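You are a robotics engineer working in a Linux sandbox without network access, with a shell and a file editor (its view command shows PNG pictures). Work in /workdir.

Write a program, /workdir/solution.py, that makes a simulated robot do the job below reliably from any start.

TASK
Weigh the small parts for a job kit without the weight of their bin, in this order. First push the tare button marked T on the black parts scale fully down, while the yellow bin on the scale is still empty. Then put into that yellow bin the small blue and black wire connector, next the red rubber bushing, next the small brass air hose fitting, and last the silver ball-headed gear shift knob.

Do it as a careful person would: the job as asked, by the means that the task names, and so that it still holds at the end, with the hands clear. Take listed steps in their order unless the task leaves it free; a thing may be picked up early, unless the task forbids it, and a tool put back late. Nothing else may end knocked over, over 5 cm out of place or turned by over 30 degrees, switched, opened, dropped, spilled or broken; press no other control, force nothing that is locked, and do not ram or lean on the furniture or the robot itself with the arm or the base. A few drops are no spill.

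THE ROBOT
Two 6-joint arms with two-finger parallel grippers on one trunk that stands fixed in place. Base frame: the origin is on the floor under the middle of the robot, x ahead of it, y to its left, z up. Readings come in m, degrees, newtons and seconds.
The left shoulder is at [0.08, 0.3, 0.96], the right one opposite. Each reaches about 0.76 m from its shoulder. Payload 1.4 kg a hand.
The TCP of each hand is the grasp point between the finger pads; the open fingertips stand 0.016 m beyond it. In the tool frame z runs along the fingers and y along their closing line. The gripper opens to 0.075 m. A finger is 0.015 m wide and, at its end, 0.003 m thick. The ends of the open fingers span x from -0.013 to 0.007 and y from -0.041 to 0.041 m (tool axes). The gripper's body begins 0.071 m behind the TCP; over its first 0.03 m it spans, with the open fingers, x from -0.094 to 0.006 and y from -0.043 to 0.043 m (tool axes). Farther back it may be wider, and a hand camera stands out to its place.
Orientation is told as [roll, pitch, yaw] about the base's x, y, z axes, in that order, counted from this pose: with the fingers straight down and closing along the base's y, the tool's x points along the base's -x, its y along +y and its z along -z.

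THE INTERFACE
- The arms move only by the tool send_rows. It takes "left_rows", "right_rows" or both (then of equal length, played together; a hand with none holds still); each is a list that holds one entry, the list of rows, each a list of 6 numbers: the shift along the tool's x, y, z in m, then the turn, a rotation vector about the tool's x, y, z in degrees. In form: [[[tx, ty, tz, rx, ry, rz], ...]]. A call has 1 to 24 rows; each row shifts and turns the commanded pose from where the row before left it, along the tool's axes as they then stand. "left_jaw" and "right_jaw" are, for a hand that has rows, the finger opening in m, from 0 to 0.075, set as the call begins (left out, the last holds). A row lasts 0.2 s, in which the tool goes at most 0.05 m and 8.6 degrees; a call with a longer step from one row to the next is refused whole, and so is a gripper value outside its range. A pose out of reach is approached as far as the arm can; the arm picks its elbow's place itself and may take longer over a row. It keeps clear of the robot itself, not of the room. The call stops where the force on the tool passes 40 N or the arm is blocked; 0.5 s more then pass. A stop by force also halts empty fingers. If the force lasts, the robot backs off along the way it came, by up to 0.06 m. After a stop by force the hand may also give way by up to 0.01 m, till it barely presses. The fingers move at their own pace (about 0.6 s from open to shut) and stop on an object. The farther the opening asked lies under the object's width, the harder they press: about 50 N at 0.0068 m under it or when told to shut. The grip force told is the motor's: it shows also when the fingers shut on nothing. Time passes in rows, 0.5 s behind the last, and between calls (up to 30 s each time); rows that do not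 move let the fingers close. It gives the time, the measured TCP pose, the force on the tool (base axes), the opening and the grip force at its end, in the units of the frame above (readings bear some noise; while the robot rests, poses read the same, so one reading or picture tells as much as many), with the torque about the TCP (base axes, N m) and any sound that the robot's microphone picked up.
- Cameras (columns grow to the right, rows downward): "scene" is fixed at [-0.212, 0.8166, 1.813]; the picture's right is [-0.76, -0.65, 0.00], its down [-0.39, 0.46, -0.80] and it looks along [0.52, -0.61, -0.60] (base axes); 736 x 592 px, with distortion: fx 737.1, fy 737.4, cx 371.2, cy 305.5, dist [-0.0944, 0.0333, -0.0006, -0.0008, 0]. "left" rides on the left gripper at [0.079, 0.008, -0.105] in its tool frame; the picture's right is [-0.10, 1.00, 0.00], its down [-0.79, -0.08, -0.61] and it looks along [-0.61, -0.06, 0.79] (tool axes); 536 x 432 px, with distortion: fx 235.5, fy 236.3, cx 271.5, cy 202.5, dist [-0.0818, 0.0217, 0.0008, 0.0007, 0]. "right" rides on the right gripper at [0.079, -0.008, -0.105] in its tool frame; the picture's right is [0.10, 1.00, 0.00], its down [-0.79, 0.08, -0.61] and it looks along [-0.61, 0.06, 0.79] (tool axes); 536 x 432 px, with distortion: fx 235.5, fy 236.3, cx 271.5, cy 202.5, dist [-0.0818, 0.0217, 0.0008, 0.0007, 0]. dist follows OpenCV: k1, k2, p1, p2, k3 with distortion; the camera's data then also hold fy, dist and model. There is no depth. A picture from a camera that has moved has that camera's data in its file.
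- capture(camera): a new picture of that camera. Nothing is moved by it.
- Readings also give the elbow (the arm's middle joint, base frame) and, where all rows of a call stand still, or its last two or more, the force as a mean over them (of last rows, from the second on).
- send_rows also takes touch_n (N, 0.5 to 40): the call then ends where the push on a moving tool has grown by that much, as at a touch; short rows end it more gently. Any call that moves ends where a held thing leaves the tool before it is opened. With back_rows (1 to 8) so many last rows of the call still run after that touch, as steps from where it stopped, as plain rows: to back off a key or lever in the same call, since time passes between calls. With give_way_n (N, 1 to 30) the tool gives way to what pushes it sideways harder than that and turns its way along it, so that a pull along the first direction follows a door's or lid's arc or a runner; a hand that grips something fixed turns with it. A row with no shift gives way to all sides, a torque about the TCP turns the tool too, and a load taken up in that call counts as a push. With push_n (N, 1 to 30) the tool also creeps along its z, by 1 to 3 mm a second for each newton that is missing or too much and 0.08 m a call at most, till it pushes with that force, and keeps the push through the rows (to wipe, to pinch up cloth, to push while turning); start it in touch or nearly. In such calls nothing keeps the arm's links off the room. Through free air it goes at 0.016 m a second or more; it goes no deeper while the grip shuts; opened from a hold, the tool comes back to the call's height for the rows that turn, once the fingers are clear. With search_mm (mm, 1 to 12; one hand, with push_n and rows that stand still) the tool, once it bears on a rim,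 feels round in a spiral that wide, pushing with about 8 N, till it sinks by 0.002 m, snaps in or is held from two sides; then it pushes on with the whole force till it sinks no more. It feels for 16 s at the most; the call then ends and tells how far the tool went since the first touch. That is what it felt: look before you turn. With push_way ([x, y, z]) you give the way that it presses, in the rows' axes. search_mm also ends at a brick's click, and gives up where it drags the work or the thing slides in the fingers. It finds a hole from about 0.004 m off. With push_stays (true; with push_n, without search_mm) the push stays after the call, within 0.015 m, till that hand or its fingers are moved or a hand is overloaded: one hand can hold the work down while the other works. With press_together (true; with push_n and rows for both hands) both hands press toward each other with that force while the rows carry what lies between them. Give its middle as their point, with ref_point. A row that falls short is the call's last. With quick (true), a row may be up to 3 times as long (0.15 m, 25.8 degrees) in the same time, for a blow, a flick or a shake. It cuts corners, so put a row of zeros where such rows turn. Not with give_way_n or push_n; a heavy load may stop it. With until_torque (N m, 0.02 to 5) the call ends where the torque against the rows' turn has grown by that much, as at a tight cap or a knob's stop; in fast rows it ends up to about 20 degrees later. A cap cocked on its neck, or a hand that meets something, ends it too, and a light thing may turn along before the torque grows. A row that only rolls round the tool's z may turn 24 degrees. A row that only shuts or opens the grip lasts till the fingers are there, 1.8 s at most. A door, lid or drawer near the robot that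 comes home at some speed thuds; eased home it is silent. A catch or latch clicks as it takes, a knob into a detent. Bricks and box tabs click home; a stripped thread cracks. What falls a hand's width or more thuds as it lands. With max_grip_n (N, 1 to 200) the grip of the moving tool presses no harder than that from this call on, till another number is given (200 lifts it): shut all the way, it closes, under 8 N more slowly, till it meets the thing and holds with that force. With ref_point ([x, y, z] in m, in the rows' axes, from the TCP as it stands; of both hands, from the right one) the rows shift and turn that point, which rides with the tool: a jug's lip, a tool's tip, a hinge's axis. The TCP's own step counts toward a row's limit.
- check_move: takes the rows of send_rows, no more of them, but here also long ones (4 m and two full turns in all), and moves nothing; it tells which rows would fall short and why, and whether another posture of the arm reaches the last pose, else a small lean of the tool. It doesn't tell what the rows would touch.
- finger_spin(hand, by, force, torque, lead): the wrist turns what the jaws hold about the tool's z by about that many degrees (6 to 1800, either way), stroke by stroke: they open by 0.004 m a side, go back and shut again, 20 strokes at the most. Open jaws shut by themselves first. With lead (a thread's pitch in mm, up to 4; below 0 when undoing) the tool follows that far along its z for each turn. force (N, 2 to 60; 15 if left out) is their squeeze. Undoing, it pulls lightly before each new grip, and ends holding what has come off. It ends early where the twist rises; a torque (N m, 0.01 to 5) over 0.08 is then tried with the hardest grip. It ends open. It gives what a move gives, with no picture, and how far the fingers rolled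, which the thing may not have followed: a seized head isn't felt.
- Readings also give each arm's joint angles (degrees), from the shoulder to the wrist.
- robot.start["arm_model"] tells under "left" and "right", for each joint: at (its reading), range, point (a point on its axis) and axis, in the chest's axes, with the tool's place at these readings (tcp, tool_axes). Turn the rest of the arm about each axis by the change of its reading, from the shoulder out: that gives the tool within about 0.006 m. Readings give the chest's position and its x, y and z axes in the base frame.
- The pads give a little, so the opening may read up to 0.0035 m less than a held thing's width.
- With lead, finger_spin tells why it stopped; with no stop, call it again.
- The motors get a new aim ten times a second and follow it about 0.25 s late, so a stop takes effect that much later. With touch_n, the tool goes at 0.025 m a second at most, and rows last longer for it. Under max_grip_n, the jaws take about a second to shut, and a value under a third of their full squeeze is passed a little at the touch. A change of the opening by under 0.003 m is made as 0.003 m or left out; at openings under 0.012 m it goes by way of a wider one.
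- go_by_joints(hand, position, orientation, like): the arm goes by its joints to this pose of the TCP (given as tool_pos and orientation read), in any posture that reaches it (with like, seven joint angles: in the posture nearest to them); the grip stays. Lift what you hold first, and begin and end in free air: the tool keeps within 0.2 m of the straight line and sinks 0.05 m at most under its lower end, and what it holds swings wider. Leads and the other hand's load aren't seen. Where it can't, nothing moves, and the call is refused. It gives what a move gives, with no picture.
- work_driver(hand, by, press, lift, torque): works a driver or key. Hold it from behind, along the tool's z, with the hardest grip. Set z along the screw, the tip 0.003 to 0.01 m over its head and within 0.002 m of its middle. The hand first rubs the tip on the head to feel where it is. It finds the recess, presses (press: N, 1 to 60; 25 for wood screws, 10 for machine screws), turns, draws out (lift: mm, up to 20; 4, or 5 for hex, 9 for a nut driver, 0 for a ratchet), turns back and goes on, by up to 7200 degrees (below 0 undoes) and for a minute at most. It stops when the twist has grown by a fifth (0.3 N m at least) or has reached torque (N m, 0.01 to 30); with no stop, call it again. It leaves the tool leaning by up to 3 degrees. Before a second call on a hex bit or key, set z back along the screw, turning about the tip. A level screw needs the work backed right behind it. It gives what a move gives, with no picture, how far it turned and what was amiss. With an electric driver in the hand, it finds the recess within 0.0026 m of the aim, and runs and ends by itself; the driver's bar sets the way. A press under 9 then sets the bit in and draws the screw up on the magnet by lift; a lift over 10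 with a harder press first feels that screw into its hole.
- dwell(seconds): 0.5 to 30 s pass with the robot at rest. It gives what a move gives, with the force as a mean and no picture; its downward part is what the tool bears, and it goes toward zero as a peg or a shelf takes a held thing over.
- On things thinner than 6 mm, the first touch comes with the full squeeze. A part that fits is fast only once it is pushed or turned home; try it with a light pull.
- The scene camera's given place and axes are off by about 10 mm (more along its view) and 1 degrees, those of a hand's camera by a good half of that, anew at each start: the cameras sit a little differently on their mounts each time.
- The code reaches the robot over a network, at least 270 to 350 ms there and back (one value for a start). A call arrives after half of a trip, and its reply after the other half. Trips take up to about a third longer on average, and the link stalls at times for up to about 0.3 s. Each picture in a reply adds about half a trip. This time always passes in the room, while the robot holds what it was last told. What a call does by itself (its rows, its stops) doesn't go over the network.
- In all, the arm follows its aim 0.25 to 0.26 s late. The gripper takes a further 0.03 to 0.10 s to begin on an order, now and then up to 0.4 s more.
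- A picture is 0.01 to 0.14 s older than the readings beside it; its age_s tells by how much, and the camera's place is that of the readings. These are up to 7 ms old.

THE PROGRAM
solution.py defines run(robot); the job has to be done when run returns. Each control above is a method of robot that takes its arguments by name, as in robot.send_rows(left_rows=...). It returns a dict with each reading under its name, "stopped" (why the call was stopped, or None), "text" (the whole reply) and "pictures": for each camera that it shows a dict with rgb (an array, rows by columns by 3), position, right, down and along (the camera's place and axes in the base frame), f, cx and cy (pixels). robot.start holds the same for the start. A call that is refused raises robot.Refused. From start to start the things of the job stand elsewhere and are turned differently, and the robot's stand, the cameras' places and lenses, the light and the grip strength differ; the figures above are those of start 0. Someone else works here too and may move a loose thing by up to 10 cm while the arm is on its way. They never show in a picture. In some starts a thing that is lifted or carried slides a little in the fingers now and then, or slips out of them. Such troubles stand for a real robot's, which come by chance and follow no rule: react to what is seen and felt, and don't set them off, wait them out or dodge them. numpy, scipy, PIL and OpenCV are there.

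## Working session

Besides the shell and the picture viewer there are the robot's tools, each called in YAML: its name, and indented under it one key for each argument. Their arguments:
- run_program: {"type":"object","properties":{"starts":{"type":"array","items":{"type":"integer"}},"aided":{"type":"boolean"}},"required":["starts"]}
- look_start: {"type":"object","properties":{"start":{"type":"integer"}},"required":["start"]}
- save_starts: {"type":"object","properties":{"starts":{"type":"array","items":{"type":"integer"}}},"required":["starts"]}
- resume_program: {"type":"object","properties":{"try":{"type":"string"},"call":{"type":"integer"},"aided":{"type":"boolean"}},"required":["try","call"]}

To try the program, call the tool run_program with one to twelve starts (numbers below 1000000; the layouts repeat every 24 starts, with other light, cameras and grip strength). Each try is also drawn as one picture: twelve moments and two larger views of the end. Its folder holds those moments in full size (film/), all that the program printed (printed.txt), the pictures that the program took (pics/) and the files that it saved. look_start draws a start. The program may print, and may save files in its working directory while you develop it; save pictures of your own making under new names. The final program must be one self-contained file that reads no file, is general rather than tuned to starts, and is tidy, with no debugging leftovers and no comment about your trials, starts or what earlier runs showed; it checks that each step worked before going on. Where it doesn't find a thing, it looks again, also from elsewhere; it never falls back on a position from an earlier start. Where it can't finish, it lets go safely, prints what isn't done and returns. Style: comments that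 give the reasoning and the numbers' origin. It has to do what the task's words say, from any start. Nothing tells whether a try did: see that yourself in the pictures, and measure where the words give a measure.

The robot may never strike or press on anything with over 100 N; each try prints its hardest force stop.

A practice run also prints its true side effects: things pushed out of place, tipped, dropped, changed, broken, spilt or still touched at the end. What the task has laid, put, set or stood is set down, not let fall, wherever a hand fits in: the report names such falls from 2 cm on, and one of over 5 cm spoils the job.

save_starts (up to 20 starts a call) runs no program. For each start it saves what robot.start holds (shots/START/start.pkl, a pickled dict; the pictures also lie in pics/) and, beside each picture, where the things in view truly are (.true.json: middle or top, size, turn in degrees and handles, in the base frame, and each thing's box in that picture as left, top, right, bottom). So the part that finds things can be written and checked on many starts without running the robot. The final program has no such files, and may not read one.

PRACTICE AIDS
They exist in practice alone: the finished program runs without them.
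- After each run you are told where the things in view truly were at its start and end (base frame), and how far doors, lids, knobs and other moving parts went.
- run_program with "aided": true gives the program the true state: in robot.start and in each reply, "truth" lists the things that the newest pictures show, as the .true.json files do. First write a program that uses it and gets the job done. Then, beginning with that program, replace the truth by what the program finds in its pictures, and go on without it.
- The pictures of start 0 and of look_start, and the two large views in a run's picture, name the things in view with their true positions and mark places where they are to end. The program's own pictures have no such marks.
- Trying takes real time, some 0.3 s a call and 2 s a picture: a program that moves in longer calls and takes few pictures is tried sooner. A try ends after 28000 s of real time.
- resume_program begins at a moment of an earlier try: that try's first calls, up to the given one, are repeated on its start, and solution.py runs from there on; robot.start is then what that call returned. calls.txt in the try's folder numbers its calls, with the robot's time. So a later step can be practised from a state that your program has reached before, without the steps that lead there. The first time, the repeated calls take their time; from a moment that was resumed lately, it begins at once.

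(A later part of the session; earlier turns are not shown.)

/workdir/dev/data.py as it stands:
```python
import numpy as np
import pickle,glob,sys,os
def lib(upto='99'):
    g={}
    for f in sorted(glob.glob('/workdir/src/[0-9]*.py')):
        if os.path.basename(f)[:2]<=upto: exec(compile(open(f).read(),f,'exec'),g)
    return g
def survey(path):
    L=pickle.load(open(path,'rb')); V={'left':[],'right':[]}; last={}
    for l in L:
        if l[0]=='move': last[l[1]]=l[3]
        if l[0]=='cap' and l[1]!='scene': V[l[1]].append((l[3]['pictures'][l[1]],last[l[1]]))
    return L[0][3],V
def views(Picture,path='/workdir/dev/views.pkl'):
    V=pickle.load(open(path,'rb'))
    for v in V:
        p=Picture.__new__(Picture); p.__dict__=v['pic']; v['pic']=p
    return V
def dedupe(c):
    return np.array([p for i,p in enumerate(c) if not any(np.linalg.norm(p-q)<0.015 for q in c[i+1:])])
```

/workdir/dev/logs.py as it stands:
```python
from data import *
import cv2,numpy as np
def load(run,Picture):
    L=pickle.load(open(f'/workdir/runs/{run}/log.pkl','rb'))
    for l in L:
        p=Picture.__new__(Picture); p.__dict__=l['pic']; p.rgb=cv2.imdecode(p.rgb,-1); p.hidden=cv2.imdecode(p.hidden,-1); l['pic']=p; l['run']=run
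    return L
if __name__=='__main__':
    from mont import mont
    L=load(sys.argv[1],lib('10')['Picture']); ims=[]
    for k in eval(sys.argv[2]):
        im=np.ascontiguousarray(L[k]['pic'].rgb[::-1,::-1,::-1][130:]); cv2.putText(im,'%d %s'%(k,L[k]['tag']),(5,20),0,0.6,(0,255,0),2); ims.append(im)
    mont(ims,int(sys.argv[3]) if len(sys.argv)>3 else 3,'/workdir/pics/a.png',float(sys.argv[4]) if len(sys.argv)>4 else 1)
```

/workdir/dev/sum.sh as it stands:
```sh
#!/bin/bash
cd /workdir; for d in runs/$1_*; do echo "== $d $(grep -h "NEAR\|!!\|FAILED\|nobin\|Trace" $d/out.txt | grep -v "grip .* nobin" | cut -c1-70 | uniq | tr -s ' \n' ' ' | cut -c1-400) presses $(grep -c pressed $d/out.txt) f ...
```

run_program:
  starts: [404160,566308,836070,48007,734771,394116,83965,249110,180471,587177,740178,390235]
  aided: true

```text
start 404160: the program ran to its end; ended at 308 s after 123 calls; force stops 0; side effects: none; picture: runs/023_start404160/film.png
truly, at the start (base frame, m): parts scale tare button middle [0.494, -0.015, 0.949], slid to -0.0 (shut 0.0, open 0.002); wire connector middle [0.49, -0.146, 0.947], turned -6.0 degrees; parts bin middle [0.598, 0.04, 0.986], turned 180.0 degrees; sway bar bushing middle [0.617, -0.146, 0.943], turned 3.0 degrees; air fitting middle [0.515, 0.384, 0.949], turned -102.0 degrees; shift knob middle [0.574, 0.192, 0.947], turned 102.0 degrees; onboard air compressor middle [0.67, -0.312, 0.984], turned -170.0 degrees; wheel cleaner bottle middle [0.577, 0.513, 1.042], turned -120.0 degrees; parts scale middle [0.58, 0.04, 0.939], turned -90.0 degrees; shop vacuum switch middle [0.582, 0.025, 0.677], turned to -0.0 degrees (shut 0.0, open 50.0)
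truly, at the end (base frame, m): parts scale tare button middle [0.494, -0.015, 0.949], slid to -0.0 (shut 0.0, open 0.002); wire connector middle [0.607, 0.004, 0.968], turned 6.0 degrees; parts bin middle [0.598, 0.04, 0.985], turned 180.0 degrees; sway bar bushing middle [0.611, 0.057, 0.964], turned 27.0 degrees; air fitting middle [0.612, -0.029, 0.97], turned -133.0 degrees; shift knob middle [0.605, 0.095, 0.968], turned 160.0 degrees; onboard air compressor middle [0.67, -0.312, 0.984], turned -170.0 degrees; wheel cleaner bottle middle [0.577, 0.513, 1.042], turned -120.0 degrees; parts scale middle [0.58, 0.04, 0.939], turned -90.0 degrees; bench grinder switch middle [0.759, 0.315, 0.961], turned to -0.0 degrees (shut 0.0, open 50.0); sunglasses middle [0.745, -0.16, 0.95], turned -180.0 degrees; race number card middle [0.653, 0.008, 0.93], its own corners [[0.539, -0.044, 0.931], [0.735, -0.086, 0.93], [0.766, 0.06, 0.93], [0.571, 0.103, 0.93]], 100% lying open; compressor bracket middle [0.689, -0.594, 0.974], turned -165.0 degrees; bench grinder stone middle [0.845, 0.18, 1.045], turned to 0.0 degrees (shut 0.0, open 360.0)
truly, parts that move: parts scale tare button slides from 0 (shut) to 2 (open) mm: -0 at the start, -0 to 2 on the way, -0 at the end; shop vacuum switch turns from 0 (shut) to 50 (open) degrees: -0 at the start, -0 to -0 on the way, -0 at the end; bench grinder switch turns from 0 (shut) to 50 (open) degrees: -0 at the start, -0 to -0 on the way, -0 at the end; bench grinder stone turns from 0 (shut) to 360 (open) degrees: 0 at the start, 0 to 0 on the way, 0 at the end; bench grinder wire wheel turns from 0 (shut) to 360 (open) degrees: 0 at the start, 0 to 0 on the way, 0 at the end; bench vise screw handle turns from -1800 (shut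) to 3600 (open) degrees: -0 at the start, -0 to -0 on the way, -0 at the end

start 566308: the program ran to its end; ended at 218 s after 94 calls; force stops 0; side effects: none; picture: runs/023_start566308/film.png
truly, at the start (base frame, m): parts scale tare button middle [0.494, -0.065, 0.949], slid to -0.0 (shut 0.0, open 0.002); wire connector middle [0.498, -0.209, 0.947], turned 112.0 degrees; parts bin middle [0.598, -0.01, 0.986], turned 180.0 degrees; sway bar bushing middle [0.57, -0.223, 0.943], turned -150.0 degrees; air fitting middle [0.603, 0.263, 0.949], turned -17.0 degrees; shift knob middle [0.552, 0.138, 0.947], turned -170.0 degrees; wheel cleaner bottle middle [0.577, 0.463, 1.042], turned -120.0 degrees; onboard air compressor middle [0.67, -0.362, 0.984], turned -170.0 degrees; parts scale middle [0.58, -0.01, 0.939], turned -90.0 degrees; race number card middle [0.653, -0.042, 0.93], its own corners [[0.539, -0.094, 0.931], [0.735, -0.136, 0.93], [0.766, 0.01, 0.93], [0.571, 0.053, 0.93]], 100% lying open; shop vacuum switch middle [0.582, -0.025, 0.677], turned to -0.0 degrees (shut 0.0, open 50.0)
truly, at the end (base frame, m): parts scale tare button middle [0.494, -0.065, 0.949], slid to -0.0 (shut 0.0, open 0.002); wire connector middle [0.619, -0.05, 0.968], turned 114.0 degrees; parts bin middle [0.598, -0.01, 0.986], turned -180.0 degrees; sway bar bushing middle [0.605, 0.017, 0.965], turned -139.0 degrees; air fitting middle [0.603, 0.263, 0.949], turned -17.0 degrees; shift knob middle [0.552, 0.138, 0.947], turned -170.0 degrees; wheel cleaner bottle middle [0.577, 0.463, 1.042], turned -120.0 degrees; onboard air compressor middle [0.67, -0.362, 0.984], turned -170.0 degrees; parts scale middle [0.58, -0.01,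 0.939], turned -90.0 degrees; bench grinder switch middle [0.759, 0.265, 0.961], turned to -0.0 degrees (shut 0.0, open 50.0); sunglasses middle [0.745, -0.21, 0.95], turned -180.0 degrees; race number card middle [0.653, -0.042, 0.93], its own corners [[0.539, -0.094, 0.931], [0.735, -0.136, 0.93], [0.766, 0.01, 0.93], [0.571, 0.053, 0.93]], 100% lying open; bench grinder wire wheel middle [0.845, 0.4, 1.045], turned to 0.0 degrees (shut 0.0, open 360.0)
truly, parts that move: parts scale tare button slides from 0 (shut) to 2 (open) mm: -0 at the start, -0 to 2 on the way, -0 at the end; shop vacuum switch turns from 0 (shut) to 50 (open) degrees: -0 at the start, -0 to -0 on the way, -0 at the end; bench grinder switch turns from 0 (shut) to 50 (open) degrees: -0 at the start, -0 to -0 on the way, -0 at the end; bench grinder wire wheel turns from 0 (shut) to 360 (open) degrees: 0 at the start, 0 to 0 on the way, 0 at the end; bench vise jaw slides from 0 (shut) to 90 (open) mm: 30 at the start, 30 to 30 on the way, 30 at the end; bench grinder stone turns from 0 (shut) to 360 (open) degrees: 0 at the start, 0 to 0 on the way, 0 at the end
Stopped, because the air fitting was not found. Not done: putting the air fitting in, putting the shift knob in.

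start 836070: the program ran to its end; ended at 312 s after 124 calls; force stops 0; side effects: none; picture: runs/023_start836070/film.png
truly, at the start (base frame, m): parts scale tare button middle [0.494, -0.015, 0.949], slid to -0.0 (shut 0.0, open 0.002); wire connector middle [0.511, -0.141, 0.947], turned -57.0 degrees; parts bin middle [0.598, 0.04, 0.986], turned 180.0 degrees; sway bar bushing middle [0.58, -0.168, 0.943], turned 127.0 degrees; air fitting middle [0.6, 0.196, 0.949], turned -31.0 degrees; shift knob middle [0.519, 0.195, 0.947], turned 100.0 degrees; onboard air compressor middle [0.67, -0.312, 0.984], turned -170.0 degrees; wheel cleaner bottle middle [0.577, 0.513, 1.042], turned -120.0 degrees; parts scale middle [0.58, 0.04, 0.939], turned -90.0 degrees; shop vacuum switch middle [0.582, 0.025, 0.677], turned to -0.0 degrees (shut 0.0, open 50.0); vacuum floor nozzle middle [0.694, 0.218, 0.673], turned -90.0 degrees
truly, at the end (base frame, m): parts scale tare button middle [0.494, -0.015, 0.949], slid to -0.0 (shut 0.0, open 0.002); wire connector middle [0.615, -0.021, 0.968], turned 3.0 degrees; parts bin middle [0.598, 0.04, 0.985], turned 180.0 degrees; sway bar bushing middle [0.616, 0.044, 0.964], turned 151.0 degrees; air fitting middle [0.583, 0.069, 0.97], turned -38.0 degrees; shift knob middle [0.597, 0.083, 0.968], turned 163.0 degrees; onboard air compressor middle [0.67, -0.312, 0.984], turned -170.0 degrees; wheel cleaner bottle middle [0.577, 0.513, 1.042], turned -120.0 degrees; parts scale middle [0.58, 0.04, 0.939], turned -90.0 degrees; bench grinder switch middle [0.759, 0.315, 0.961], turned to -0.0 degrees (shut 0.0, open 50.0); sunglasses middle [0.745, -0.16, 0.95], turned -180.0 degrees; race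 number card middle [0.653, 0.008, 0.93], its own corners [[0.539, -0.044, 0.931], [0.735, -0.086, 0.93], [0.766, 0.06, 0.93], [0.571, 0.103, 0.93]], 100% lying open; compressor bracket middle [0.689, -0.594, 0.974], turned -165.0 degrees
truly, parts that move: parts scale tare button slides from 0 (shut) to 2 (open) mm: -0 at the start, -0 to 2 on the way, -0 at the end; shop vacuum switch turns from 0 (shut) to 50 (open) degrees: -0 at the start, -0 to -0 on the way, -0 at the end; bench grinder switch turns from 0 (shut) to 50 (open) degrees: -0 at the start, -0 to -0 on the way, -0 at the end; bench grinder stone turns from 0 (shut) to 360 (open) degrees: 0 at the start, 0 to 0 on the way, 0 at the end; bench grinder wire wheel turns from 0 (shut) to 360 (open) degrees: 0 at the start, 0 to 0 on the way, 0 at the end

start 48007: the program ran to its end; ended at 295 s after 119 calls; force stops 0; side effects: none; picture: runs/023_start48007/film.png
truly, at the start (base frame, m): parts scale tare button middle [0.494, -0.115, 0.949], slid to -0.0 (shut 0.0, open 0.002); wire connector middle [0.531, -0.265, 0.947], turned 78.0 degrees; parts bin middle [0.598, -0.06, 0.986], turned 180.0 degrees; sway bar bushing middle [0.591, -0.216, 0.943], turned 101.0 degrees; air fitting middle [0.634, 0.228, 0.949], turned 17.0 degrees; shift knob middle [0.627, 0.091, 0.947], turned 26.0 degrees; wheel cleaner bottle middle [0.577, 0.413, 1.042], turned -120.0 degrees; parts scale middle [0.58, -0.06, 0.939], turned -90.0 degrees; onboard air compressor middle [0.67, -0.412, 0.984], turned -170.0 degrees; bench vise screw handle middle [0.411, 0.67, 0.94], turned to -0.0 degrees (shut -1800.0, open 3600.0); race number card middle [0.653, -0.092, 0.93], its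 own corners [[0.539, -0.144, 0.931], [0.735, -0.186, 0.93], [0.766, -0.04, 0.93], [0.571, 0.003, 0.93]], 100% lying open; shop vacuum switch middle [0.582, -0.075, 0.677], turned to -0.0 degrees (shut 0.0, open 50.0); bench vise jaw middle [0.5, 0.67, 1.014], slid to 0.03 (shut 0.0, open 0.09); sunglasses middle [0.745, -0.26, 0.95], turned -180.0 degrees
truly, at the end (base frame, m): parts scale tare button middle [0.494, -0.115, 0.949], slid to -0.0 (shut 0.0, open 0.002); wire connector middle [0.599, -0.11, 0.968], turned 58.0 degrees; parts bin middle [0.598, -0.06, 0.985], turned -180.0 degrees; sway bar bushing middle [0.609, -0.038, 0.964], turned 112.0 degrees; air fitting middle [0.624, 0.003, 0.97], turned -60.0 degrees; shift knob middle [0.587, -0.02, 0.968], turned 52.0 degrees; wheel cleaner bottle middle [0.577, 0.413, 1.042], turned -120.0 degrees; onboard air compressor middle [0.67, -0.412, 0.984], turned -170.0 degrees; parts scale middle [0.58, -0.06, 0.939], turned -90.0 degrees; race number card middle [0.653, -0.092, 0.93], its own corners [[0.539, -0.144, 0.931], [0.735, -0.186, 0.93], [0.766, -0.04, 0.93], [0.571, 0.003, 0.93]], 100% lying open; sunglasses middle [0.745, -0.26, 0.95], turned -180.0 degrees; bench grinder switch middle [0.759, 0.215, 0.961], turned to -0.0 degrees (shut 0.0, open 50.0); bench vise jaw middle [0.5, 0.67, 1.014], slid to 0.03 (shut 0.0, open 0.09); bench vise screw handle middle [0.411, 0.67, 0.94], turned to -0.0 degrees (shut -1800.0, open 3600.0); bench grinder wire wheel middle [0.845, 0.35, 1.045], turned to 0.0 degrees (shut 0.0, open 360.0)
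truly, parts that move: parts scale tare button slides from 0 (shut) to 2 (open) mm: -0 at the start, -0 to 2 on the way, -0 at the end; bench vise screw handle turns from -1800 (shut) to 3600 (open) degrees: -0 at the start, -0 to -0 on the way, -0 at the end; shop vacuum switch turns from 0 (shut) to 50 (open) degrees: -0 at the start, -0 to -0 on the way, -0 at the end; bench vise jaw slides from 0 (shut) to 90 (open) mm: 30 at the start, 30 to 30 on the way, 30 at the end; bench grinder switch turns from 0 (shut) to 50 (open) degrees: -0 at the start, -0 to -0 on the way, -0 at the end; bench grinder wire wheel turns from 0 (shut) to 360 (open) degrees: 0 at the start, 0 to 0 on the way, 0 at the end; bench grinder stone turns from 0 (shut) to 360 (open) degrees: 0 at the start, 0 to 0 on the way, 0 at the end

start 734771: the program ran to its end; ended at 294 s after 119 calls; force stops 0; side effects: none; picture: runs/023_start734771/film.png
truly, at the start (base frame, m): parts scale tare button middle [0.494, -0.065, 0.949], slid to -0.0 (shut 0.0, open 0.002); wire connector middle [0.528, -0.179, 0.947], turned -69.0 degrees; parts bin middle [0.598, -0.01, 0.986], turned 180.0 degrees; sway bar bushing middle [0.619, -0.188, 0.943], turned 148.0 degrees; air fitting middle [0.521, 0.324, 0.949], turned -127.0 degrees; shift knob middle [0.53, 0.161, 0.947], turned 22.0 degrees; wheel cleaner bottle middle [0.577, 0.463, 1.042], turned -120.0 degrees; onboard air compressor middle [0.67, -0.362, 0.984], turned -170.0 degrees; parts scale middle [0.58, -0.01, 0.939], turned -90.0 degrees; race number card middle [0.653, -0.042, 0.93], its own corners [[0.539, -0.094, 0.931], [0.735, -0.136, 0.93], [0.766, 0.01, 0.93], [0.571, 0.053, 0.93]], 100%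 lying open; shop vacuum switch middle [0.582, -0.025, 0.677], turned to -0.0 degrees (shut 0.0, open 50.0)
truly, at the end (base frame, m): parts scale tare button middle [0.494, -0.065, 0.949], slid to -0.0 (shut 0.0, open 0.002); wire connector middle [0.601, -0.048, 0.968], turned -12.0 degrees; parts bin middle [0.598, -0.01, 0.985], turned -180.0 degrees; sway bar bushing middle [0.611, 0.008, 0.964], turned -180.0 degrees; air fitting middle [0.611, 0.054, 0.97], turned 146.0 degrees; shift knob middle [0.591, 0.044, 0.983], turned 122.0 degrees; wheel cleaner bottle middle [0.577, 0.463, 1.042], turned -120.0 degrees; onboard air compressor middle [0.67, -0.362, 0.984], turned -170.0 degrees; bench grinder switch middle [0.759, 0.265, 0.961], turned to -0.0 degrees (shut 0.0, open 50.0); parts scale middle [0.58, -0.01, 0.939], turned -90.0 degrees; sunglasses middle [0.745, -0.21, 0.95], turned -180.0 degrees; race number card middle [0.653, -0.042, 0.93], its own corners [[0.539, -0.094, 0.931], [0.735, -0.136, 0.93], [0.766, 0.01, 0.93], [0.571, 0.053, 0.93]], 100% lying open; bench vise jaw middle [0.5, 0.72, 1.014], slid to 0.03 (shut 0.0, open 0.09); bench grinder wire wheel middle [0.845, 0.4, 1.045], turned to 0.0 degrees (shut 0.0, open 360.0)
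truly, parts that move: parts scale tare button slides from 0 (shut) to 2 (open) mm: -0 at the start, -0 to 2 on the way, -0 at the end; shop vacuum switch turns from 0 (shut) to 50 (open) degrees: -0 at the start, -0 to -0 on the way, -0 at the end; bench grinder switch turns from 0 (shut) to 50 (open) degrees: -0 at the start, -0 to -0 on the way, -0 at the end; bench vise jaw slides from 0 (shut) to 90 (open) mm: 30 at the start, 30 to 30 on the way, 30 at the end; bench grinder wire wheel turns from 0 (shut) to 360 (open) degrees: 0 at the start, 0 to 0 on the way, 0 at the end; bench grinder stone turns from 0 (shut) to 360 (open) degrees: 0 at the start, 0 to 0 on the way, 0 at the end; bench vise screw handle turns from -1800 (shut) to 3600 (open) degrees: -0 at the start, -0 to -0 on the way, -0 at the end

start 394116: the program ran to its end; ended at 348 s after 141 calls; force stops 0; side effects: shift knob was dropped, not set down; shift knob was let fall 10 cm into its place; picture: runs/023_start394116/film.png
truly, at the start (base frame, m): parts scale tare button middle [0.494, -0.115, 0.949], slid to -0.0 (shut 0.0, open 0.002); wire connector middle [0.497, -0.275, 0.947], turned -147.0 degrees; parts bin middle [0.598, -0.06, 0.986], turned 180.0 degrees; sway bar bushing middle [0.615, -0.271, 0.943], turned 118.0 degrees; air fitting middle [0.616, 0.131, 0.949], turned 89.0 degrees; shift knob middle [0.632, 0.069, 0.947], turned -166.0 degrees; wheel cleaner bottle middle [0.577, 0.413, 1.042], turned -120.0 degrees; parts scale middle [0.58, -0.06, 0.939], turned -90.0 degrees; onboard air compressor middle [0.67, -0.412, 0.984], turned -170.0 degrees; bench vise screw handle middle [0.411, 0.67, 0.94], turned to -0.0 degrees (shut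 -1800.0, open 3600.0); race number card middle [0.653, -0.092, 0.93], its own corners [[0.539, -0.144, 0.931], [0.735, -0.186, 0.93], [0.766, -0.04, 0.93], [0.571, 0.003, 0.93]], 100% lying open; shop vacuum switch middle [0.582, -0.075, 0.677], turned to -0.0 degrees (shut 0.0, open 50.0); bench vise jaw middle [0.5, 0.67, 1.014], slid to 0.03 (shut 0.0, open 0.09)
truly, at the end (base frame, m): parts scale tare button middle [0.494, -0.115, 0.949], slid to -0.0 (shut 0.0, open 0.002); wire connector middle [0.619, -0.104, 0.968], turned -47.0 degrees; parts bin middle [0.598, -0.06, 0.985], turned 180.0 degrees; sway bar bushing middle [0.619, -0.078, 0.973], turned 126.0 degrees; air fitting middle [0.588, -0.057, 0.97], turned 95.0 degrees; shift knob middle [0.742, 0.077, 0.945], turned 33.0 degrees; wheel cleaner bottle middle [0.577, 0.413, 1.042], turned -120.0 degrees; onboard air compressor middle [0.67, -0.412, 0.984], turned -170.0 degrees; parts scale middle [0.58, -0.06, 0.939], turned -90.0 degrees; race number card middle [0.653, -0.092, 0.93], its own corners [[0.539, -0.144, 0.931], [0.735, -0.186, 0.93], [0.766, -0.04, 0.93], [0.571, 0.003, 0.93]], 100% lying open; sunglasses middle [0.745, -0.26, 0.95], turned -180.0 degrees; bench grinder switch middle [0.759, 0.215, 0.961], turned to -0.0 degrees (shut 0.0, open 50.0); bench vise jaw middle [0.5, 0.67, 1.014], slid to 0.03 (shut 0.0, open 0.09); bench vise screw handle middle [0.411, 0.67, 0.94], turned to -0.0 degrees (shut -1800.0, open 3600.0); bench grinder wire wheel middle [0.845, 0.35, 1.045], turned to 0.0 degrees (shut 0.0, open 360.0)
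truly, parts that move: parts scale tare button slides from 0 (shut) to 2 (open) mm: -0 at the start, -0 to 2 on the way, -0 at the end; bench vise screw handle turns from -1800 (shut) to 3600 (open) degrees: -0 at the start, -0 to -0 on the way, -0 at the end; shop vacuum switch turns from 0 (shut) to 50 (open) degrees: -0 at the start, -0 to -0 on the way, -0 at the end; bench vise jaw slides from 0 (shut) to 90 (open) mm: 30 at the start, 30 to 30 on the way, 30 at the end; bench grinder switch turns from 0 (shut) to 50 (open) degrees: -0 at the start, -0 to -0 on the way, -0 at the end; bench grinder wire wheel turns from 0 (shut) to 360 (open) degrees: 0 at the start, 0 to 0 on the way, 0 at the end; bench grinder stone turns from 0 (shut) to 360 (open) degrees: 0 at the start, 0 to 0 on the way, 0 at the end
Stopped, because the shift knob could not be gripped and carried. Not done: putting the shift knob in.

start 83965: the program ran to its end; ended at 432 s after 169 calls; force stops 0; side effects: none; picture: runs/023_start83965/film.png
truly, at the start (base frame, m): parts scale tare button middle [0.494, -0.015, 0.949], slid to -0.0 (shut 0.0, open 0.002); wire connector middle [0.586, -0.102, 0.947], turned 12.0 degrees; parts bin middle [0.598, 0.04, 0.986], turned 180.0 degrees; sway bar bushing middle [0.562, -0.175, 0.943], turned -119.0 degrees; air fitting middle [0.479, 0.372, 0.949], turned -74.0 degrees; shift knob middle [0.6, 0.218, 0.947], turned 64.0 degrees; onboard air compressor middle [0.67, -0.312, 0.984], turned -170.0 degrees; wheel cleaner bottle middle [0.577, 0.513, 1.042], turned -120.0 degrees; parts scale middle [0.58, 0.04, 0.939], turned -90.0 degrees; shop vacuum switch middle [0.582, 0.025, 0.677], turned to -0.0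 degrees (shut 0.0, open 50.0); vacuum floor nozzle middle [0.694, 0.218, 0.673], turned -90.0 degrees
truly, at the end (base frame, m): parts scale tare button middle [0.494, -0.015, 0.949], slid to -0.0 (shut 0.0, open 0.002); wire connector middle [0.608, 0.003, 0.968], turned -1.0 degrees; parts bin middle [0.598, 0.04, 0.985], turned 180.0 degrees; sway bar bushing middle [0.615, 0.052, 0.964], turned -101.0 degrees; air fitting middle [0.61, 0.088, 0.97], turned -96.0 degrees; shift knob middle [0.587, 0.089, 0.968], turned 58.0 degrees; onboard air compressor middle [0.67, -0.312, 0.984], turned -170.0 degrees; wheel cleaner bottle middle [0.577, 0.513, 1.042], turned -120.0 degrees; parts scale middle [0.58, 0.04, 0.939], turned -90.0 degrees; bench grinder switch middle [0.759, 0.315, 0.961], turned to -0.0 degrees (shut 0.0, open 50.0); sunglasses middle [0.745, -0.16, 0.95], turned -180.0 degrees; race number card middle [0.653, 0.008, 0.93], its own corners [[0.539, -0.044, 0.931], [0.735, -0.086, 0.93], [0.766, 0.06, 0.93], [0.571, 0.103, 0.93]], 100% lying open; compressor bracket middle [0.689, -0.594, 0.974], turned -165.0 degrees; bench grinder stone middle [0.845, 0.18, 1.045], turned to 0.0 degrees (shut 0.0, open 360.0)
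truly, parts that move: parts scale tare button slides from 0 (shut) to 2 (open) mm: -0 at the start, -0 to 2 on the way, -0 at the end; shop vacuum switch turns from 0 (shut) to 50 (open) degrees: -0 at the start, -0 to -0 on the way, -0 at the end; bench grinder switch turns from 0 (shut) to 50 (open) degrees: -0 at the start, -0 to -0 on the way, -0 at the end; bench grinder stone turns from 0 (shut) to 360 (open) degrees: 0 at the start, 0 to 0 on the way, 0 at the end; bench grinder wire wheel turns from 0 (shut) to 360 (open) degrees: 0 at the start, 0 to 0 on the way, 0 at the end; bench vise jaw slides from 0 (shut) to 90 (open) mm: 30 at the start, 30 to 30 on the way, 30 at the end; bench vise screw handle turns from -1800 (shut) to 3600 (open) degrees: -0 at the start, -0 to -0 on the way, -0 at the end

start 249110: the program ran to its end; ended at 298 s after 121 calls; force stops 0; side effects: none; picture: runs/023_start249110/film.png
truly, at the start (base frame, m): parts scale tare button middle [0.494, -0.115, 0.949], slid to -0.0 (shut 0.0, open 0.002); wire connector middle [0.54, -0.215, 0.947], turned 116.0 degrees; parts bin middle [0.598, -0.06, 0.986], turned 180.0 degrees; sway bar bushing middle [0.626, -0.245, 0.943], turned 23.0 degrees; air fitting middle [0.586, 0.171, 0.949], turned 147.0 degrees; shift knob middle [0.509, 0.096, 0.947], turned 87.0 degrees; wheel cleaner bottle middle [0.577, 0.413, 1.042], turned -120.0 degrees; parts scale middle [0.58, -0.06, 0.939], turned -90.0 degrees; onboard air compressor middle [0.67, -0.412, 0.984], turned -170.0 degrees; bench vise screw handle middle [0.411, 0.67, 0.94], turned to -0.0 degrees (shut -1800.0, open 3600.0); race number card middle [0.653, -0.092, 0.93], its own corners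 [[0.539, -0.144, 0.931], [0.735, -0.186, 0.93], [0.766, -0.04, 0.93], [0.571, 0.003, 0.93]], 100% lying open; shop vacuum switch middle [0.582, -0.075, 0.677], turned to -0.0 degrees (shut 0.0, open 50.0); bench vise jaw middle [0.5, 0.67, 1.014], slid to 0.03 (shut 0.0, open 0.09); sunglasses middle [0.745, -0.26, 0.95], turned -180.0 degrees
truly, at the end (base frame, m): parts scale tare button middle [0.494, -0.115, 0.949], slid to -0.0 (shut 0.0, open 0.002); wire connector middle [0.615, -0.108, 0.968], turned 112.0 degrees; parts bin middle [0.596, -0.06, 0.985], turned -178.0 degrees; sway bar bushing middle [0.607, -0.042, 0.964], turned 61.0 degrees; air fitting middle [0.62, 0.0, 0.97], turned 81.0 degrees; shift knob middle [0.562, -0.016, 0.966], turned 104.0 degrees; wheel cleaner bottle middle [0.577, 0.413, 1.042], turned -120.0 degrees; onboard air compressor middle [0.67, -0.412, 0.984], turned -170.0 degrees; parts scale middle [0.58, -0.06, 0.939], turned -90.0 degrees; race number card middle [0.653, -0.092, 0.93], its own corners [[0.539, -0.144, 0.931], [0.735, -0.186, 0.93], [0.766, -0.04, 0.93], [0.571, 0.003, 0.93]], 100% lying open; sunglasses middle [0.745, -0.26, 0.95], turned -180.0 degrees; bench grinder switch middle [0.759, 0.215, 0.961], turned to -0.0 degrees (shut 0.0, open 50.0); bench vise jaw middle [0.5, 0.67, 1.014], slid to 0.03 (shut 0.0, open 0.09); bench vise screw handle middle [0.411, 0.67, 0.94], turned to -0.0 degrees (shut -1800.0, open 3600.0); bench grinder wire wheel middle [0.845, 0.35, 1.045], turned to 0.0 degrees (shut 0.0, open 360.0)
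truly, parts that move: parts scale tare button slides from 0 (shut) to 2 (open) mm: -0 at the start, -0 to 2 on the way, -0 at the end; bench vise screw handle turns from -1800 (shut) to 3600 (open) degrees: -0 at the start, -0 to -0 on the way, -0 at the end; shop vacuum switch turns from 0 (shut) to 50 (open) degrees: -0 at the start, -0 to -0 on the way, -0 at the end; bench vise jaw slides from 0 (shut) to 90 (open) mm: 30 at the start, 30 to 30 on the way, 30 at the end; bench grinder switch turns from 0 (shut) to 50 (open) degrees: -0 at the start, -0 to -0 on the way, -0 at the end; bench grinder wire wheel turns from 0 (shut) to 360 (open) degrees: 0 at the start, 0 to 0 on the way, 0 at the end; bench grinder stone turns from 0 (shut) to 360 (open) degrees: 0 at the start, 0 to 0 on the way, 0 at the end

start 180471: the program ran to its end; ended at 292 s after 122 calls; force stops 0; side effects: none; picture: runs/023_start180471/film.png
truly, at the start (base frame, m): parts scale tare button middle [0.494, -0.015, 0.949], slid to -0.0 (shut 0.0, open 0.002); wire connector middle [0.539, -0.183, 0.947], turned 71.0 degrees; parts bin middle [0.598, 0.04, 0.986], turned 180.0 degrees; sway bar bushing middle [0.595, -0.151, 0.943], turned -117.0 degrees; air fitting middle [0.532, 0.365, 0.949], turned -108.0 degrees; shift knob middle [0.498, 0.194, 0.947], turned -173.0 degrees; onboard air compressor middle [0.67, -0.312, 0.984], turned -170.0 degrees; wheel cleaner bottle middle [0.577, 0.513, 1.042], turned -120.0 degrees; parts scale middle [0.58, 0.04, 0.939], turned -90.0 degrees; shop vacuum switch middle [0.582, 0.025, 0.677], turned to -0.0 degrees (shut 0.0, open 50.0); vacuum floor nozzle middle [0.694, 0.218, 0.673], turned -90.0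 degrees
truly, at the end (base frame, m): parts scale tare button middle [0.494, -0.015, 0.949], slid to -0.0 (shut 0.0, open 0.002); wire connector middle [0.605, -0.006, 0.968], turned 87.0 degrees; parts bin middle [0.598, 0.04, 0.985], turned -180.0 degrees; sway bar bushing middle [0.622, 0.05, 0.964], turned -96.0 degrees; air fitting middle [0.576, 0.046, 0.97], turned -149.0 degrees; shift knob middle [0.594, 0.092, 0.968], turned 156.0 degrees; onboard air compressor middle [0.67, -0.312, 0.984], turned -170.0 degrees; wheel cleaner bottle middle [0.577, 0.513, 1.042], turned -120.0 degrees; parts scale middle [0.58, 0.04, 0.939], turned -90.0 degrees; bench grinder switch middle [0.759, 0.315, 0.961], turned to -0.0 degrees (shut 0.0, open 50.0); sunglasses middle [0.745, -0.16, 0.95], turned -180.0 degrees; race number card middle [0.653, 0.008, 0.93], its own corners [[0.539, -0.044, 0.931], [0.735, -0.086, 0.93], [0.766, 0.06, 0.93], [0.571, 0.103, 0.93]], 100% lying open; compressor bracket middle [0.689, -0.594, 0.974], turned -165.0 degrees; bench grinder stone middle [0.845, 0.18, 1.045], turned to 0.0 degrees (shut 0.0, open 360.0)
truly, parts that move: parts scale tare button slides from 0 (shut) to 2 (open) mm: -0 at the start, -0 to 2 on the way, -0 at the end; shop vacuum switch turns from 0 (shut) to 50 (open) degrees: -0 at the start, -0 to -0 on the way, -0 at the end; bench grinder switch turns from 0 (shut) to 50 (open) degrees: -0 at the start, -0 to -0 on the way, -0 at the end; bench grinder stone turns from 0 (shut) to 360 (open) degrees: 0 at the start, 0 to 0 on the way, 0 at the end; bench grinder wire wheel turns from 0 (shut) to 360 (open) degrees: 0 at the start, 0 to 0 on the way, 0 at the end; bench vise jaw slides from 0 (shut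) to 90 (open) mm: 30 at the start, 30 to 30 on the way, 30 at the end

start 587177: the program ran to its end; ended at 302 s after 122 calls; force stops 0; side effects: none; picture: runs/023_start587177/film.png
truly, at the start (base frame, m): parts scale tare button middle [0.494, -0.015, 0.949], slid to -0.0 (shut 0.0, open 0.002); wire connector middle [0.533, -0.128, 0.947], turned -104.0 degrees; parts bin middle [0.598, 0.04, 0.986], turned 180.0 degrees; sway bar bushing middle [0.623, -0.164, 0.943], turned -127.0 degrees; air fitting middle [0.483, 0.298, 0.949], turned -112.0 degrees; shift knob middle [0.661, 0.182, 0.947], turned 114.0 degrees; onboard air compressor middle [0.67, -0.312, 0.984], turned -170.0 degrees; wheel cleaner bottle middle [0.577, 0.513, 1.042], turned -120.0 degrees; parts scale middle [0.58, 0.04, 0.939], turned -90.0 degrees; shop vacuum switch middle [0.582, 0.025, 0.677], turned to -0.0 degrees (shut 0.0, open 50.0); vacuum floor nozzle middle [0.694, 0.218, 0.673], turned -90.0 degrees
truly, at the end (base frame, m): parts scale tare button middle [0.494, -0.015, 0.949], slid to -0.0 (shut 0.0, open 0.002); wire connector middle [0.606, -0.001, 0.968], turned 10.0 degrees; parts bin middle [0.597, 0.041, 0.985], turned 179.0 degrees; sway bar bushing middle [0.617, 0.052, 0.964], turned -106.0 degrees; air fitting middle [0.57, 0.047, 0.97], turned -101.0 degrees; shift knob middle [0.602, 0.095, 0.968], turned 156.0 degrees; onboard air compressor middle [0.67, -0.312, 0.984], turned -170.0 degrees; wheel cleaner bottle middle [0.577, 0.513, 1.042], turned -120.0 degrees; parts scale middle [0.58, 0.04, 0.939], turned -90.0 degrees; bench grinder switch middle [0.759, 0.315, 0.961], turned to -0.0 degrees (shut 0.0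, open 50.0); sunglasses middle [0.745, -0.16, 0.95], turned -180.0 degrees; race number card middle [0.653, 0.008, 0.93], its own corners [[0.539, -0.044, 0.931], [0.735, -0.086, 0.93], [0.766, 0.06, 0.93], [0.571, 0.103, 0.93]], 100% lying open; compressor bracket middle [0.689, -0.594, 0.974], turned -165.0 degrees; bench grinder stone middle [0.845, 0.18, 1.045], turned to 0.0 degrees (shut 0.0, open 360.0)
truly, parts that move: parts scale tare button slides from 0 (shut) to 2 (open) mm: -0 at the start, -0 to 2 on the way, -0 at the end; shop vacuum switch turns from 0 (shut) to 50 (open) degrees: -0 at the start, -0 to -0 on the way, -0 at the end; bench grinder switch turns from 0 (shut) to 50 (open) degrees: -0 at the start, -0 to -0 on the way, -0 at the end; bench grinder stone turns from 0 (shut) to 360 (open) degrees: 0 at the start, 0 to 0 on the way, 0 at the end; bench grinder wire wheel turns from 0 (shut) to 360 (open) degrees: 0 at the start, 0 to 0 on the way, 0 at the end

start 740178: the program ran to its end; ended at 302 s after 122 calls; force stops 0; side effects: none; picture: runs/023_start740178/film.png
truly, at the start (base frame, m): parts scale tare button middle [0.444, -0.065, 0.949], slid to -0.0 (shut 0.0, open 0.002); wire connector middle [0.497, -0.236, 0.947], turned 82.0 degrees; parts bin middle [0.548, -0.01, 0.986], turned 180.0 degrees; sway bar bushing middle [0.578, -0.184, 0.943], turned 180.0 degrees; air fitting middle [0.587, 0.283, 0.949], turned -45.0 degrees; shift knob middle [0.585, 0.131, 0.947], turned 102.0 degrees; wheel cleaner bottle middle [0.527, 0.463, 1.042], turned -120.0 degrees; onboard air compressor middle [0.62, -0.362, 0.984], turned -170.0 degrees; parts scale middle [0.53, -0.01, 0.939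], turned -90.0 degrees; race number card middle [0.603, -0.042, 0.93], its own corners [[0.489, -0.094, 0.931], [0.685, -0.136, 0.93], [0.716, 0.01, 0.93], [0.521, 0.053, 0.93]], 100% lying open; sunglasses middle [0.695, -0.21, 0.95], turned -180.0 degrees; bench grinder switch middle [0.709, 0.265, 0.961], turned to -0.0 degrees (shut 0.0, open 50.0); shop vacuum switch middle [0.532, -0.025, 0.677], turned to -0.0 degrees (shut 0.0, open 50.0); vacuum floor nozzle middle [0.644, 0.168, 0.673], turned -90.0 degrees
truly, at the end (base frame, m): parts scale tare button middle [0.444, -0.065, 0.949], slid to -0.0 (shut 0.0, open 0.002); wire connector middle [0.556, -0.062, 0.968], turned 64.0 degrees; parts bin middle [0.548, -0.01, 0.985], turned -180.0 degrees; sway bar bushing middle [0.559, 0.012, 0.964], turned -169.0 degrees; air fitting middle [0.547, -0.029, 0.959], turned -64.0 degrees; shift knob middle [0.515, 0.023, 0.968], turned 103.0 degrees; wheel cleaner bottle middle [0.527, 0.463, 1.042], turned -120.0 degrees; onboard air compressor middle [0.62, -0.362, 0.984], turned -170.0 degrees; bench grinder switch middle [0.709, 0.265, 0.961], turned to -0.0 degrees (shut 0.0, open 50.0); sunglasses middle [0.695, -0.21, 0.95], turned -180.0 degrees; parts scale middle [0.53, -0.01, 0.939], turned -90.0 degrees; race number card middle [0.603, -0.042, 0.93], its own corners [[0.489, -0.094, 0.931], [0.685, -0.136, 0.93], [0.716, 0.01, 0.93], [0.521, 0.053, 0.93]], 100% lying open; bench grinder wire wheel middle [0.795, 0.4, 1.045], turned to 0.0 degrees (shut 0.0, open 360.0); bench grinder stone middle [0.795, 0.13, 1.045], turned to 0.0 degrees (shut 0.0, open 360.0); compressor bracket middle [0.639, -0.644, 0.974], turned -165.0 degrees
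truly, parts that move: parts scale tare button slides from 0 (shut) to 2 (open) mm: -0 at the start, -0 to 2 on the way, -0 at the end; bench grinder switch turns from 0 (shut) to 50 (open) degrees: -0 at the start, -0 to -0 on the way, -0 at the end; shop vacuum switch turns from 0 (shut) to 50 (open) degrees: -0 at the start, -0 to -0 on the way, -0 at the end; bench grinder wire wheel turns from 0 (shut) to 360 (open) degrees: 0 at the start, 0 to 0 on the way, 0 at the end; bench grinder stone turns from 0 (shut) to 360 (open) degrees: 0 at the start, 0 to 0 on the way, 0 at the end; bench vise jaw slides from 0 (shut) to 90 (open) mm: 30 at the start, 30 to 30 on the way, 30 at the end

start 390235: the program ran to its end; ended at 337 s after 127 calls; force stops 0; side effects: none; picture: runs/023_start390235/film.png
truly, at the start (base frame, m): parts scale tare button middle [0.494, -0.015, 0.949], slid to -0.0 (shut 0.0, open 0.002); wire connector middle [0.491, -0.131, 0.947], turned 84.0 degrees; parts bin middle [0.598, 0.04, 0.986], turned 180.0 degrees; sway bar bushing middle [0.632, -0.194, 0.943], turned 164.0 degrees; air fitting middle [0.578, 0.257, 0.949], turned -33.0 degrees; shift knob middle [0.528, 0.19, 0.947], turned 36.0 degrees; onboard air compressor middle [0.67, -0.312, 0.984], turned -170.0 degrees; wheel cleaner bottle middle [0.577, 0.513, 1.042], turned -120.0 degrees; parts scale middle [0.58, 0.04, 0.939], turned -90.0 degrees; shop vacuum switch middle [0.582, 0.025, 0.677], turned to -0.0 degrees (shut 0.0, open 50.0); vacuum floor nozzle middle [0.694, 0.218, 0.673], turned -90.0 degrees
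truly, at the end (base frame, m): parts scale tare button middle [0.494, -0.015, 0.949], slid to -0.0 (shut 0.0, open 0.002); wire connector middle [0.607, -0.01, 0.968], turned 59.0 degrees; parts bin middle [0.598, 0.04, 0.985], turned 180.0 degrees; sway bar bushing middle [0.614, 0.063, 0.964], turned -175.0 degrees; air fitting middle [0.573, 0.017, 0.97], turned -61.0 degrees; shift knob middle [0.599, 0.087, 0.968], turned 25.0 degrees; onboard air compressor middle [0.67, -0.312, 0.984], turned -170.0 degrees; wheel cleaner bottle middle [0.577, 0.513, 1.042], turned -120.0 degrees; parts scale middle [0.58, 0.04, 0.939], turned -90.0 degrees; bench grinder switch middle [0.759, 0.315, 0.961], turned to -0.0 degrees (shut 0.0, open 50.0); sunglasses middle [0.745, -0.16, 0.95], turned -180.0 degrees; race number card middle [0.653, 0.008, 0.93], its own corners [[0.539, -0.044, 0.931], [0.735, -0.086, 0.93], [0.766, 0.06, 0.93], [0.571, 0.103, 0.93]], 100% lying open; compressor bracket middle [0.689, -0.594, 0.974], turned -165.0 degrees; bench grinder stone middle [0.845, 0.18, 1.045], turned to 0.0 degrees (shut 0.0, open 360.0)
truly, parts that move: parts scale tare button slides from 0 (shut) to 2 (open) mm: -0 at the start, -0 to 2 on the way, -0 at the end; shop vacuum switch turns from 0 (shut) to 50 (open) degrees: -0 at the start, -0 to -0 on the way, -0 at the end; bench grinder switch turns from 0 (shut) to 50 (open) degrees: -0 at the start, -0 to -0 on the way, -0 at the end; bench grinder stone turns from 0 (shut) to 360 (open) degrees: 0 at the start, 0 to 0 on the way, 0 at the end; bench grinder wire wheel turns from 0 (shut) to 360 (open) degrees: 0 at the start, 0 to 0 on the way, 0 at the end
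```

```bash
cd /workdir; dev/sum.sh 023 | cut -c1-330; echo; grep -n "fitting" runs/023_start566308/out.txt | cut -c1-130 | head -30; echo; sed -n '/LOCATE shift/,$p' runs/023_start394116/out.txt | cut -c1-140 | head -60
```

```text
== runs/023_start180471  presses 1 falls 15 12 9 15  END 291.6 bin [0.598, 0.04, 0.985] -180.0
== runs/023_start249110  presses 1 falls 10 5 10 20  END 297.8 bin [0.596, -0.06, 0.985] -178.0
== runs/023_start390235  NEAR compr 4 NEAR compr 13 NEAR compr 9 NEAR compr 10 NEAR compr 11 NEAR compr 14  presses 1 falls 14 9 10 13  END 337.0 bin [0.598, 0.04, 0.985] 180.0
== runs/023_start394116  !! 261 stopped in row 7 (left hand): the held thing left the tool; CARRY FAILED the part has slipped out at [10, 86, 119] yaw -167 tilt NEAR rest 0 GRIP FAILED the hand has come to rest on something NEAR rest 0 GRIP FAILED the hand has come to rest on something NEAR rest 0 GRIP FAILED the hand has come t
Stopped, because the shift knob could not be gripped and carried. Not done: putting the shift knob in.
== runs/023_start404160  presses 1 falls 14 6 11 10  END 308.3 bin [0.598, 0.04, 0.985] 180.0
== runs/023_start48007  presses 1 falls 7 5 10 20  END 294.9 bin [0.598, -0.06, 0.985] -180.0
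== runs/023_start566308  presses 1 falls 9 6  END 218.2 bin [0.598, -0.01, 0.986] -180.0
Stopped, because the air fitting was not found. Not done: putting the air fitting in, putting the shift knob in.
== runs/023_start587177  NEAR rest 9  presses 1 falls 19 9 9 7  END 302.3 bin [0.597, 0.041, 0.985] 179.0
== runs/023_start734771  presses 1 falls 12 8 10 21  END 294.1 bin [0.598, -0.01, 0.985] -180.0
== runs/023_start740178  presses 1 falls 6 5 9 14  END 301.9 bin [0.548, -0.01, 0.985] -180.0
== runs/023_start836070  presses 1 falls 17 10 10 15  END 312.1 bin [0.598, 0.04, 0.985] 180.0
== runs/023_start83965  GRIP FAILED the part is no longer where it was seen NEAR rest 0 NEAR rest 2 NEAR rest 5 NEAR rest 4 NEAR rest 3 GRIP FAILED the hand has come to rest on something NEAR rest 5 NEAR rest 2 NEAR rest 4 NEAR rest 2 NEAR rest 7 GRIP FAILED the hand has come to rest on something NEAR rest 4 NEAR rest 7 NEAR res

25:  seek air fitting False False truth [5, 273, 1] yaw -17 tilt 0
79:LOCATE air fitting clock 172.1
80:   look 19 right look_from fitting 
81:   look 20 right look_from fitting 
82:   look 21 left look_from fitting 
83:   look 22 left look_from fitting 
84:   look 23 right look_from fitting 
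85:   look 24 right look_from fitting 
86:   look 25 left look_from fitting 
87:   look 26 left look_from fitting 
88:  seek air fitting False False truth [5, 273, 1] yaw -17 tilt 0

LOCATE shift knob clock 227.8
   look 23 left look_from knob 
     ft knob match 0.89 credit 0.38 [32, 128, -1] yaw -168 tilt 0
     ft knob match 0.58 credit -0.10 [30, 166, -1] yaw -27 tilt 0
     ft knob match 0.58 credit -0.10 [32, 148, -2] yaw -1 tilt 80
  seek shift knob [32, 128, -1] yaw -168 tilt 0 pic 23 truth [34, 129, -1] yaw -166 tilt 0
  located [34, 128, -1] yaw -168 tilt 0 truth [34, 129, -1] yaw -166 tilt 0
  plan price 5.7 w32 open44 left h-5 t54 r-5 room31 cpu 4
   look 24 left grip knob 
   aim 0.74 [1, 2, 1]
   look 25 left grip knob 
   aim 0.40 [0, 0, 2]
   lower 0 err [0, 0, 1] [0, 0, 0] lag [2, 0, -4]
  gripped 0.0328 30.9
  set down left h-8 t51 r-15 room6 [1, 33, 28] yaw -166 tilt 8 fall 10
   !! 261 stopped in row 7 (left hand): the held thing left the tool; the commanded pose is now the measured one []
  CARRY FAILED the part has slipped out at [10, 86, 119] yaw -167 tilt 11
   look 26 left look_from knob 
   panel ([-105, -55, 3], 40, True)
   change 0.02
   look 27 left look_from knob 
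     ft knob match 0.79 credit 0.11 [126, 106, -1] yaw -97 tilt 0
     ft knob match 0.55 credit -0.13 [7, 129, -1] yaw -90 tilt 0
  seek shift knob [126, 106, -1] yaw -97 tilt 0 pic 27 truth [144, 137, -3] yaw 33 tilt 76
LOCATE shift knob clock 275.0
   look 28 left look_from knob 
     ft knob match 0.83 credit 0.32 [127, 147, -1] yaw 91 tilt 0
     ft knob match 0.60 credit -0.08 [9, 127, -1] yaw -93 tilt 0
     ft knob match 0.53 credit -0.15 [-14, 126, -2] yaw -85 tilt 80
  seek shift knob [127, 147, -1] yaw 91 tilt 0 pic 28 truth [144, 137, -3] yaw 33 tilt 76
  located [127, 147, -1] yaw 91 tilt 0 truth [144, 137, -3] yaw 33 tilt 76
  plan price 10.3 w32 open56 left h-25 t60 r26 room4 cpu 3
  plan None cpu 0
   NEAR rest 0
   NEAR rest 0
   lower 0.06 err [0, 7, -27] [1, 3, 1] lag [1, 15, -42]
  GRIP FAILED the hand has come to rest on something
   NEAR rest 0
LOCATE shift knob clock 291.6
   NEAR rest 0
   look 29 left look_from knob 
     ft knob match 0.82 credit 0.31 [126, 146, -1] yaw 92 tilt 0
     ft knob match 0.59 credit -0.09 [9, 128, -1] yaw -94 tilt 0
     ft knob match 0.57 credit -0.11 [29, 167, -1] yaw -26 tilt 0
  seek shift knob [126, 146, -1] yaw 92 tilt 0 pic 29 truth [144, 137, -3] yaw 33 tilt 76
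  located [127, 147, -1] yaw 92 tilt 0 truth [144, 137, -3] yaw 33 tilt 76
  plan price 12.4 w32 open56 left h-25 t60 r26 room4 cpu 3
  plan None cpu 0
   NEAR rest 0
   NEAR rest 0
   lower 0.06 err [-1, 4, -26] [1, 3, 1] lag [-1, 10, -41]
  GRIP FAILED the hand has come to rest on something
   NEAR rest 0
LOCATE shift knob clock 309.1
   NEAR rest 0
   look 30 left look_from knob 
     ft knob match 0.83 credit 0.32 [126, 146, -1] yaw 92 tilt 0
     ft knob match 0.56 credit -0.12 [30, 168, -1] yaw -26 tilt 0
     ft knob match 0.55 credit -0.13 [-1, 131, -1] yaw -121 tilt 0
  seek shift knob [126, 146, -1] yaw 92 tilt 0 pic 30 truth [144, 137, -3] yaw 33 tilt 76
```

```bash
cd /workdir/dev; python logs.py 023_start566308 "[0,1,21,22]" 2 1; cp ../pics/a.png ../pics/b.png; python logs.py 023_start394116 "[23,26,27,28]" 2 1; cd ..;  sed -n '/LOCATE shift/,$p' runs/023_start83965/out.txt | grep -v "match\|NEAR" | cut -c1-140
```

```text
LOCATE shift knob clock 272.8
   look 26 left look_from knob 
  seek shift knob [3, 178, -1] yaw 60 tilt 0 pic 26 truth [2, 178, -1] yaw 64 tilt 0
  located [3, 179, -1] yaw 60 tilt 0 truth [2, 178, -1] yaw 64 tilt 0
  plan price 5.5 w32 open56 left h-34 t31 r20 room23 cpu 8
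   look 27 left grip knob 
   aim 0.26 [1, -1, 2]
  GRIP FAILED the part is no longer where it was seen
LOCATE shift knob clock 302.4
   look 28 left look_from knob 
  seek shift knob [103, 173, -1] yaw 50 tilt 0 pic 28 truth [101, 173, -1] yaw 50 tilt 0
   look 29 left look_from knob 
  seek shift knob [101, 173, -1] yaw 50 tilt 0 pic 29 truth [101, 173, -1] yaw 50 tilt 0
  located [102, 173, -1] yaw 51 tilt 0 truth [101, 173, -1] yaw 50 tilt 0
  plan price 6.5 w32 open56 left h-1 t51 r-3 room22 cpu 4
   look 30 left grip knob 
   aim 0.82 [0, 0, 1]
   look 31 left grip knob 
   aim 0.63 [0, 2, 2]
   lower 0 err [3, 0, -11] [0, 0, 0] lag [5, 1, -22]
  GRIP FAILED the hand has come to rest on something
LOCATE shift knob clock 327.9
   look 32 left look_from knob 
  seek shift knob [101, 173, -1] yaw 52 tilt 0 pic 32 truth [101, 173, -1] yaw 50 tilt 0
  located [101, 173, -1] yaw 50 tilt 0 truth [101, 173, -1] yaw 50 tilt 0
  plan price 8.4 w32 open56 left h1 t51 r4 room20 cpu 5
   lower 0.06 err [2, 17, -34] [1, 3, 2] lag [4, 32, -49]
  GRIP FAILED the hand has come to rest on something
LOCATE shift knob clock 350.4
   look 33 left look_from knob 
  seek shift knob [102, 173, -1] yaw 50 tilt 0 pic 33 truth [101, 173, -1] yaw 50 tilt 0
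  located [101, 173, -1] yaw 50 tilt 0 truth [101, 173, -1] yaw 50 tilt 0
  plan price 9.4 w32 open56 left h-1 t57 r-19 room39 cpu 5
  plan None cpu 0
   lower 0.06 err [-7, 12, -44] [2, 7, 1] lag [-11, 24, -59]
  GRIP FAILED the hand has come to rest on something
LOCATE shift knob clock 374.0
   look 34 left look_from knob 
  seek shift knob [101, 173, -1] yaw 51 tilt 0 pic 34 truth [101, 173, -1] yaw 50 tilt 0
  located [101, 173, -1] yaw 50 tilt 0 truth [101, 173, -1] yaw 50 tilt 0
  plan price 9.1 w32 open56 left h2 t57 r20 room34 cpu 5
  plan None cpu 0
   look 35 left grip knob 
   aim 0.85 [1, 1, 2]
   look 36 left grip knob 
   aim 0.63 [0, 2, -2]
   lower 0 err [0, 0, 0] [0, 0, 0] lag [2, 1, -4]
  gripped 0.033 27.7
  set down left h-22 t40 r-25 room18 [-8, 53, 37] yaw 57 tilt 37 fall 19
   look 37 left set_down knob 
   lower 0.0 err [0, 0, -2] [0, 0, 0] lag [2, -2, -2]
   look 38 left look_from knob 
   panel ([-104, -54, 3], 48, True)
   change 2.78
  seek shift knob [-10, 50, 20] yaw 55 tilt 0 pic 38 truth [-11, 49, 20] yaw 58 tilt 0
END 432.1 bin [0.598, 0.04, 0.985] 180.0
```

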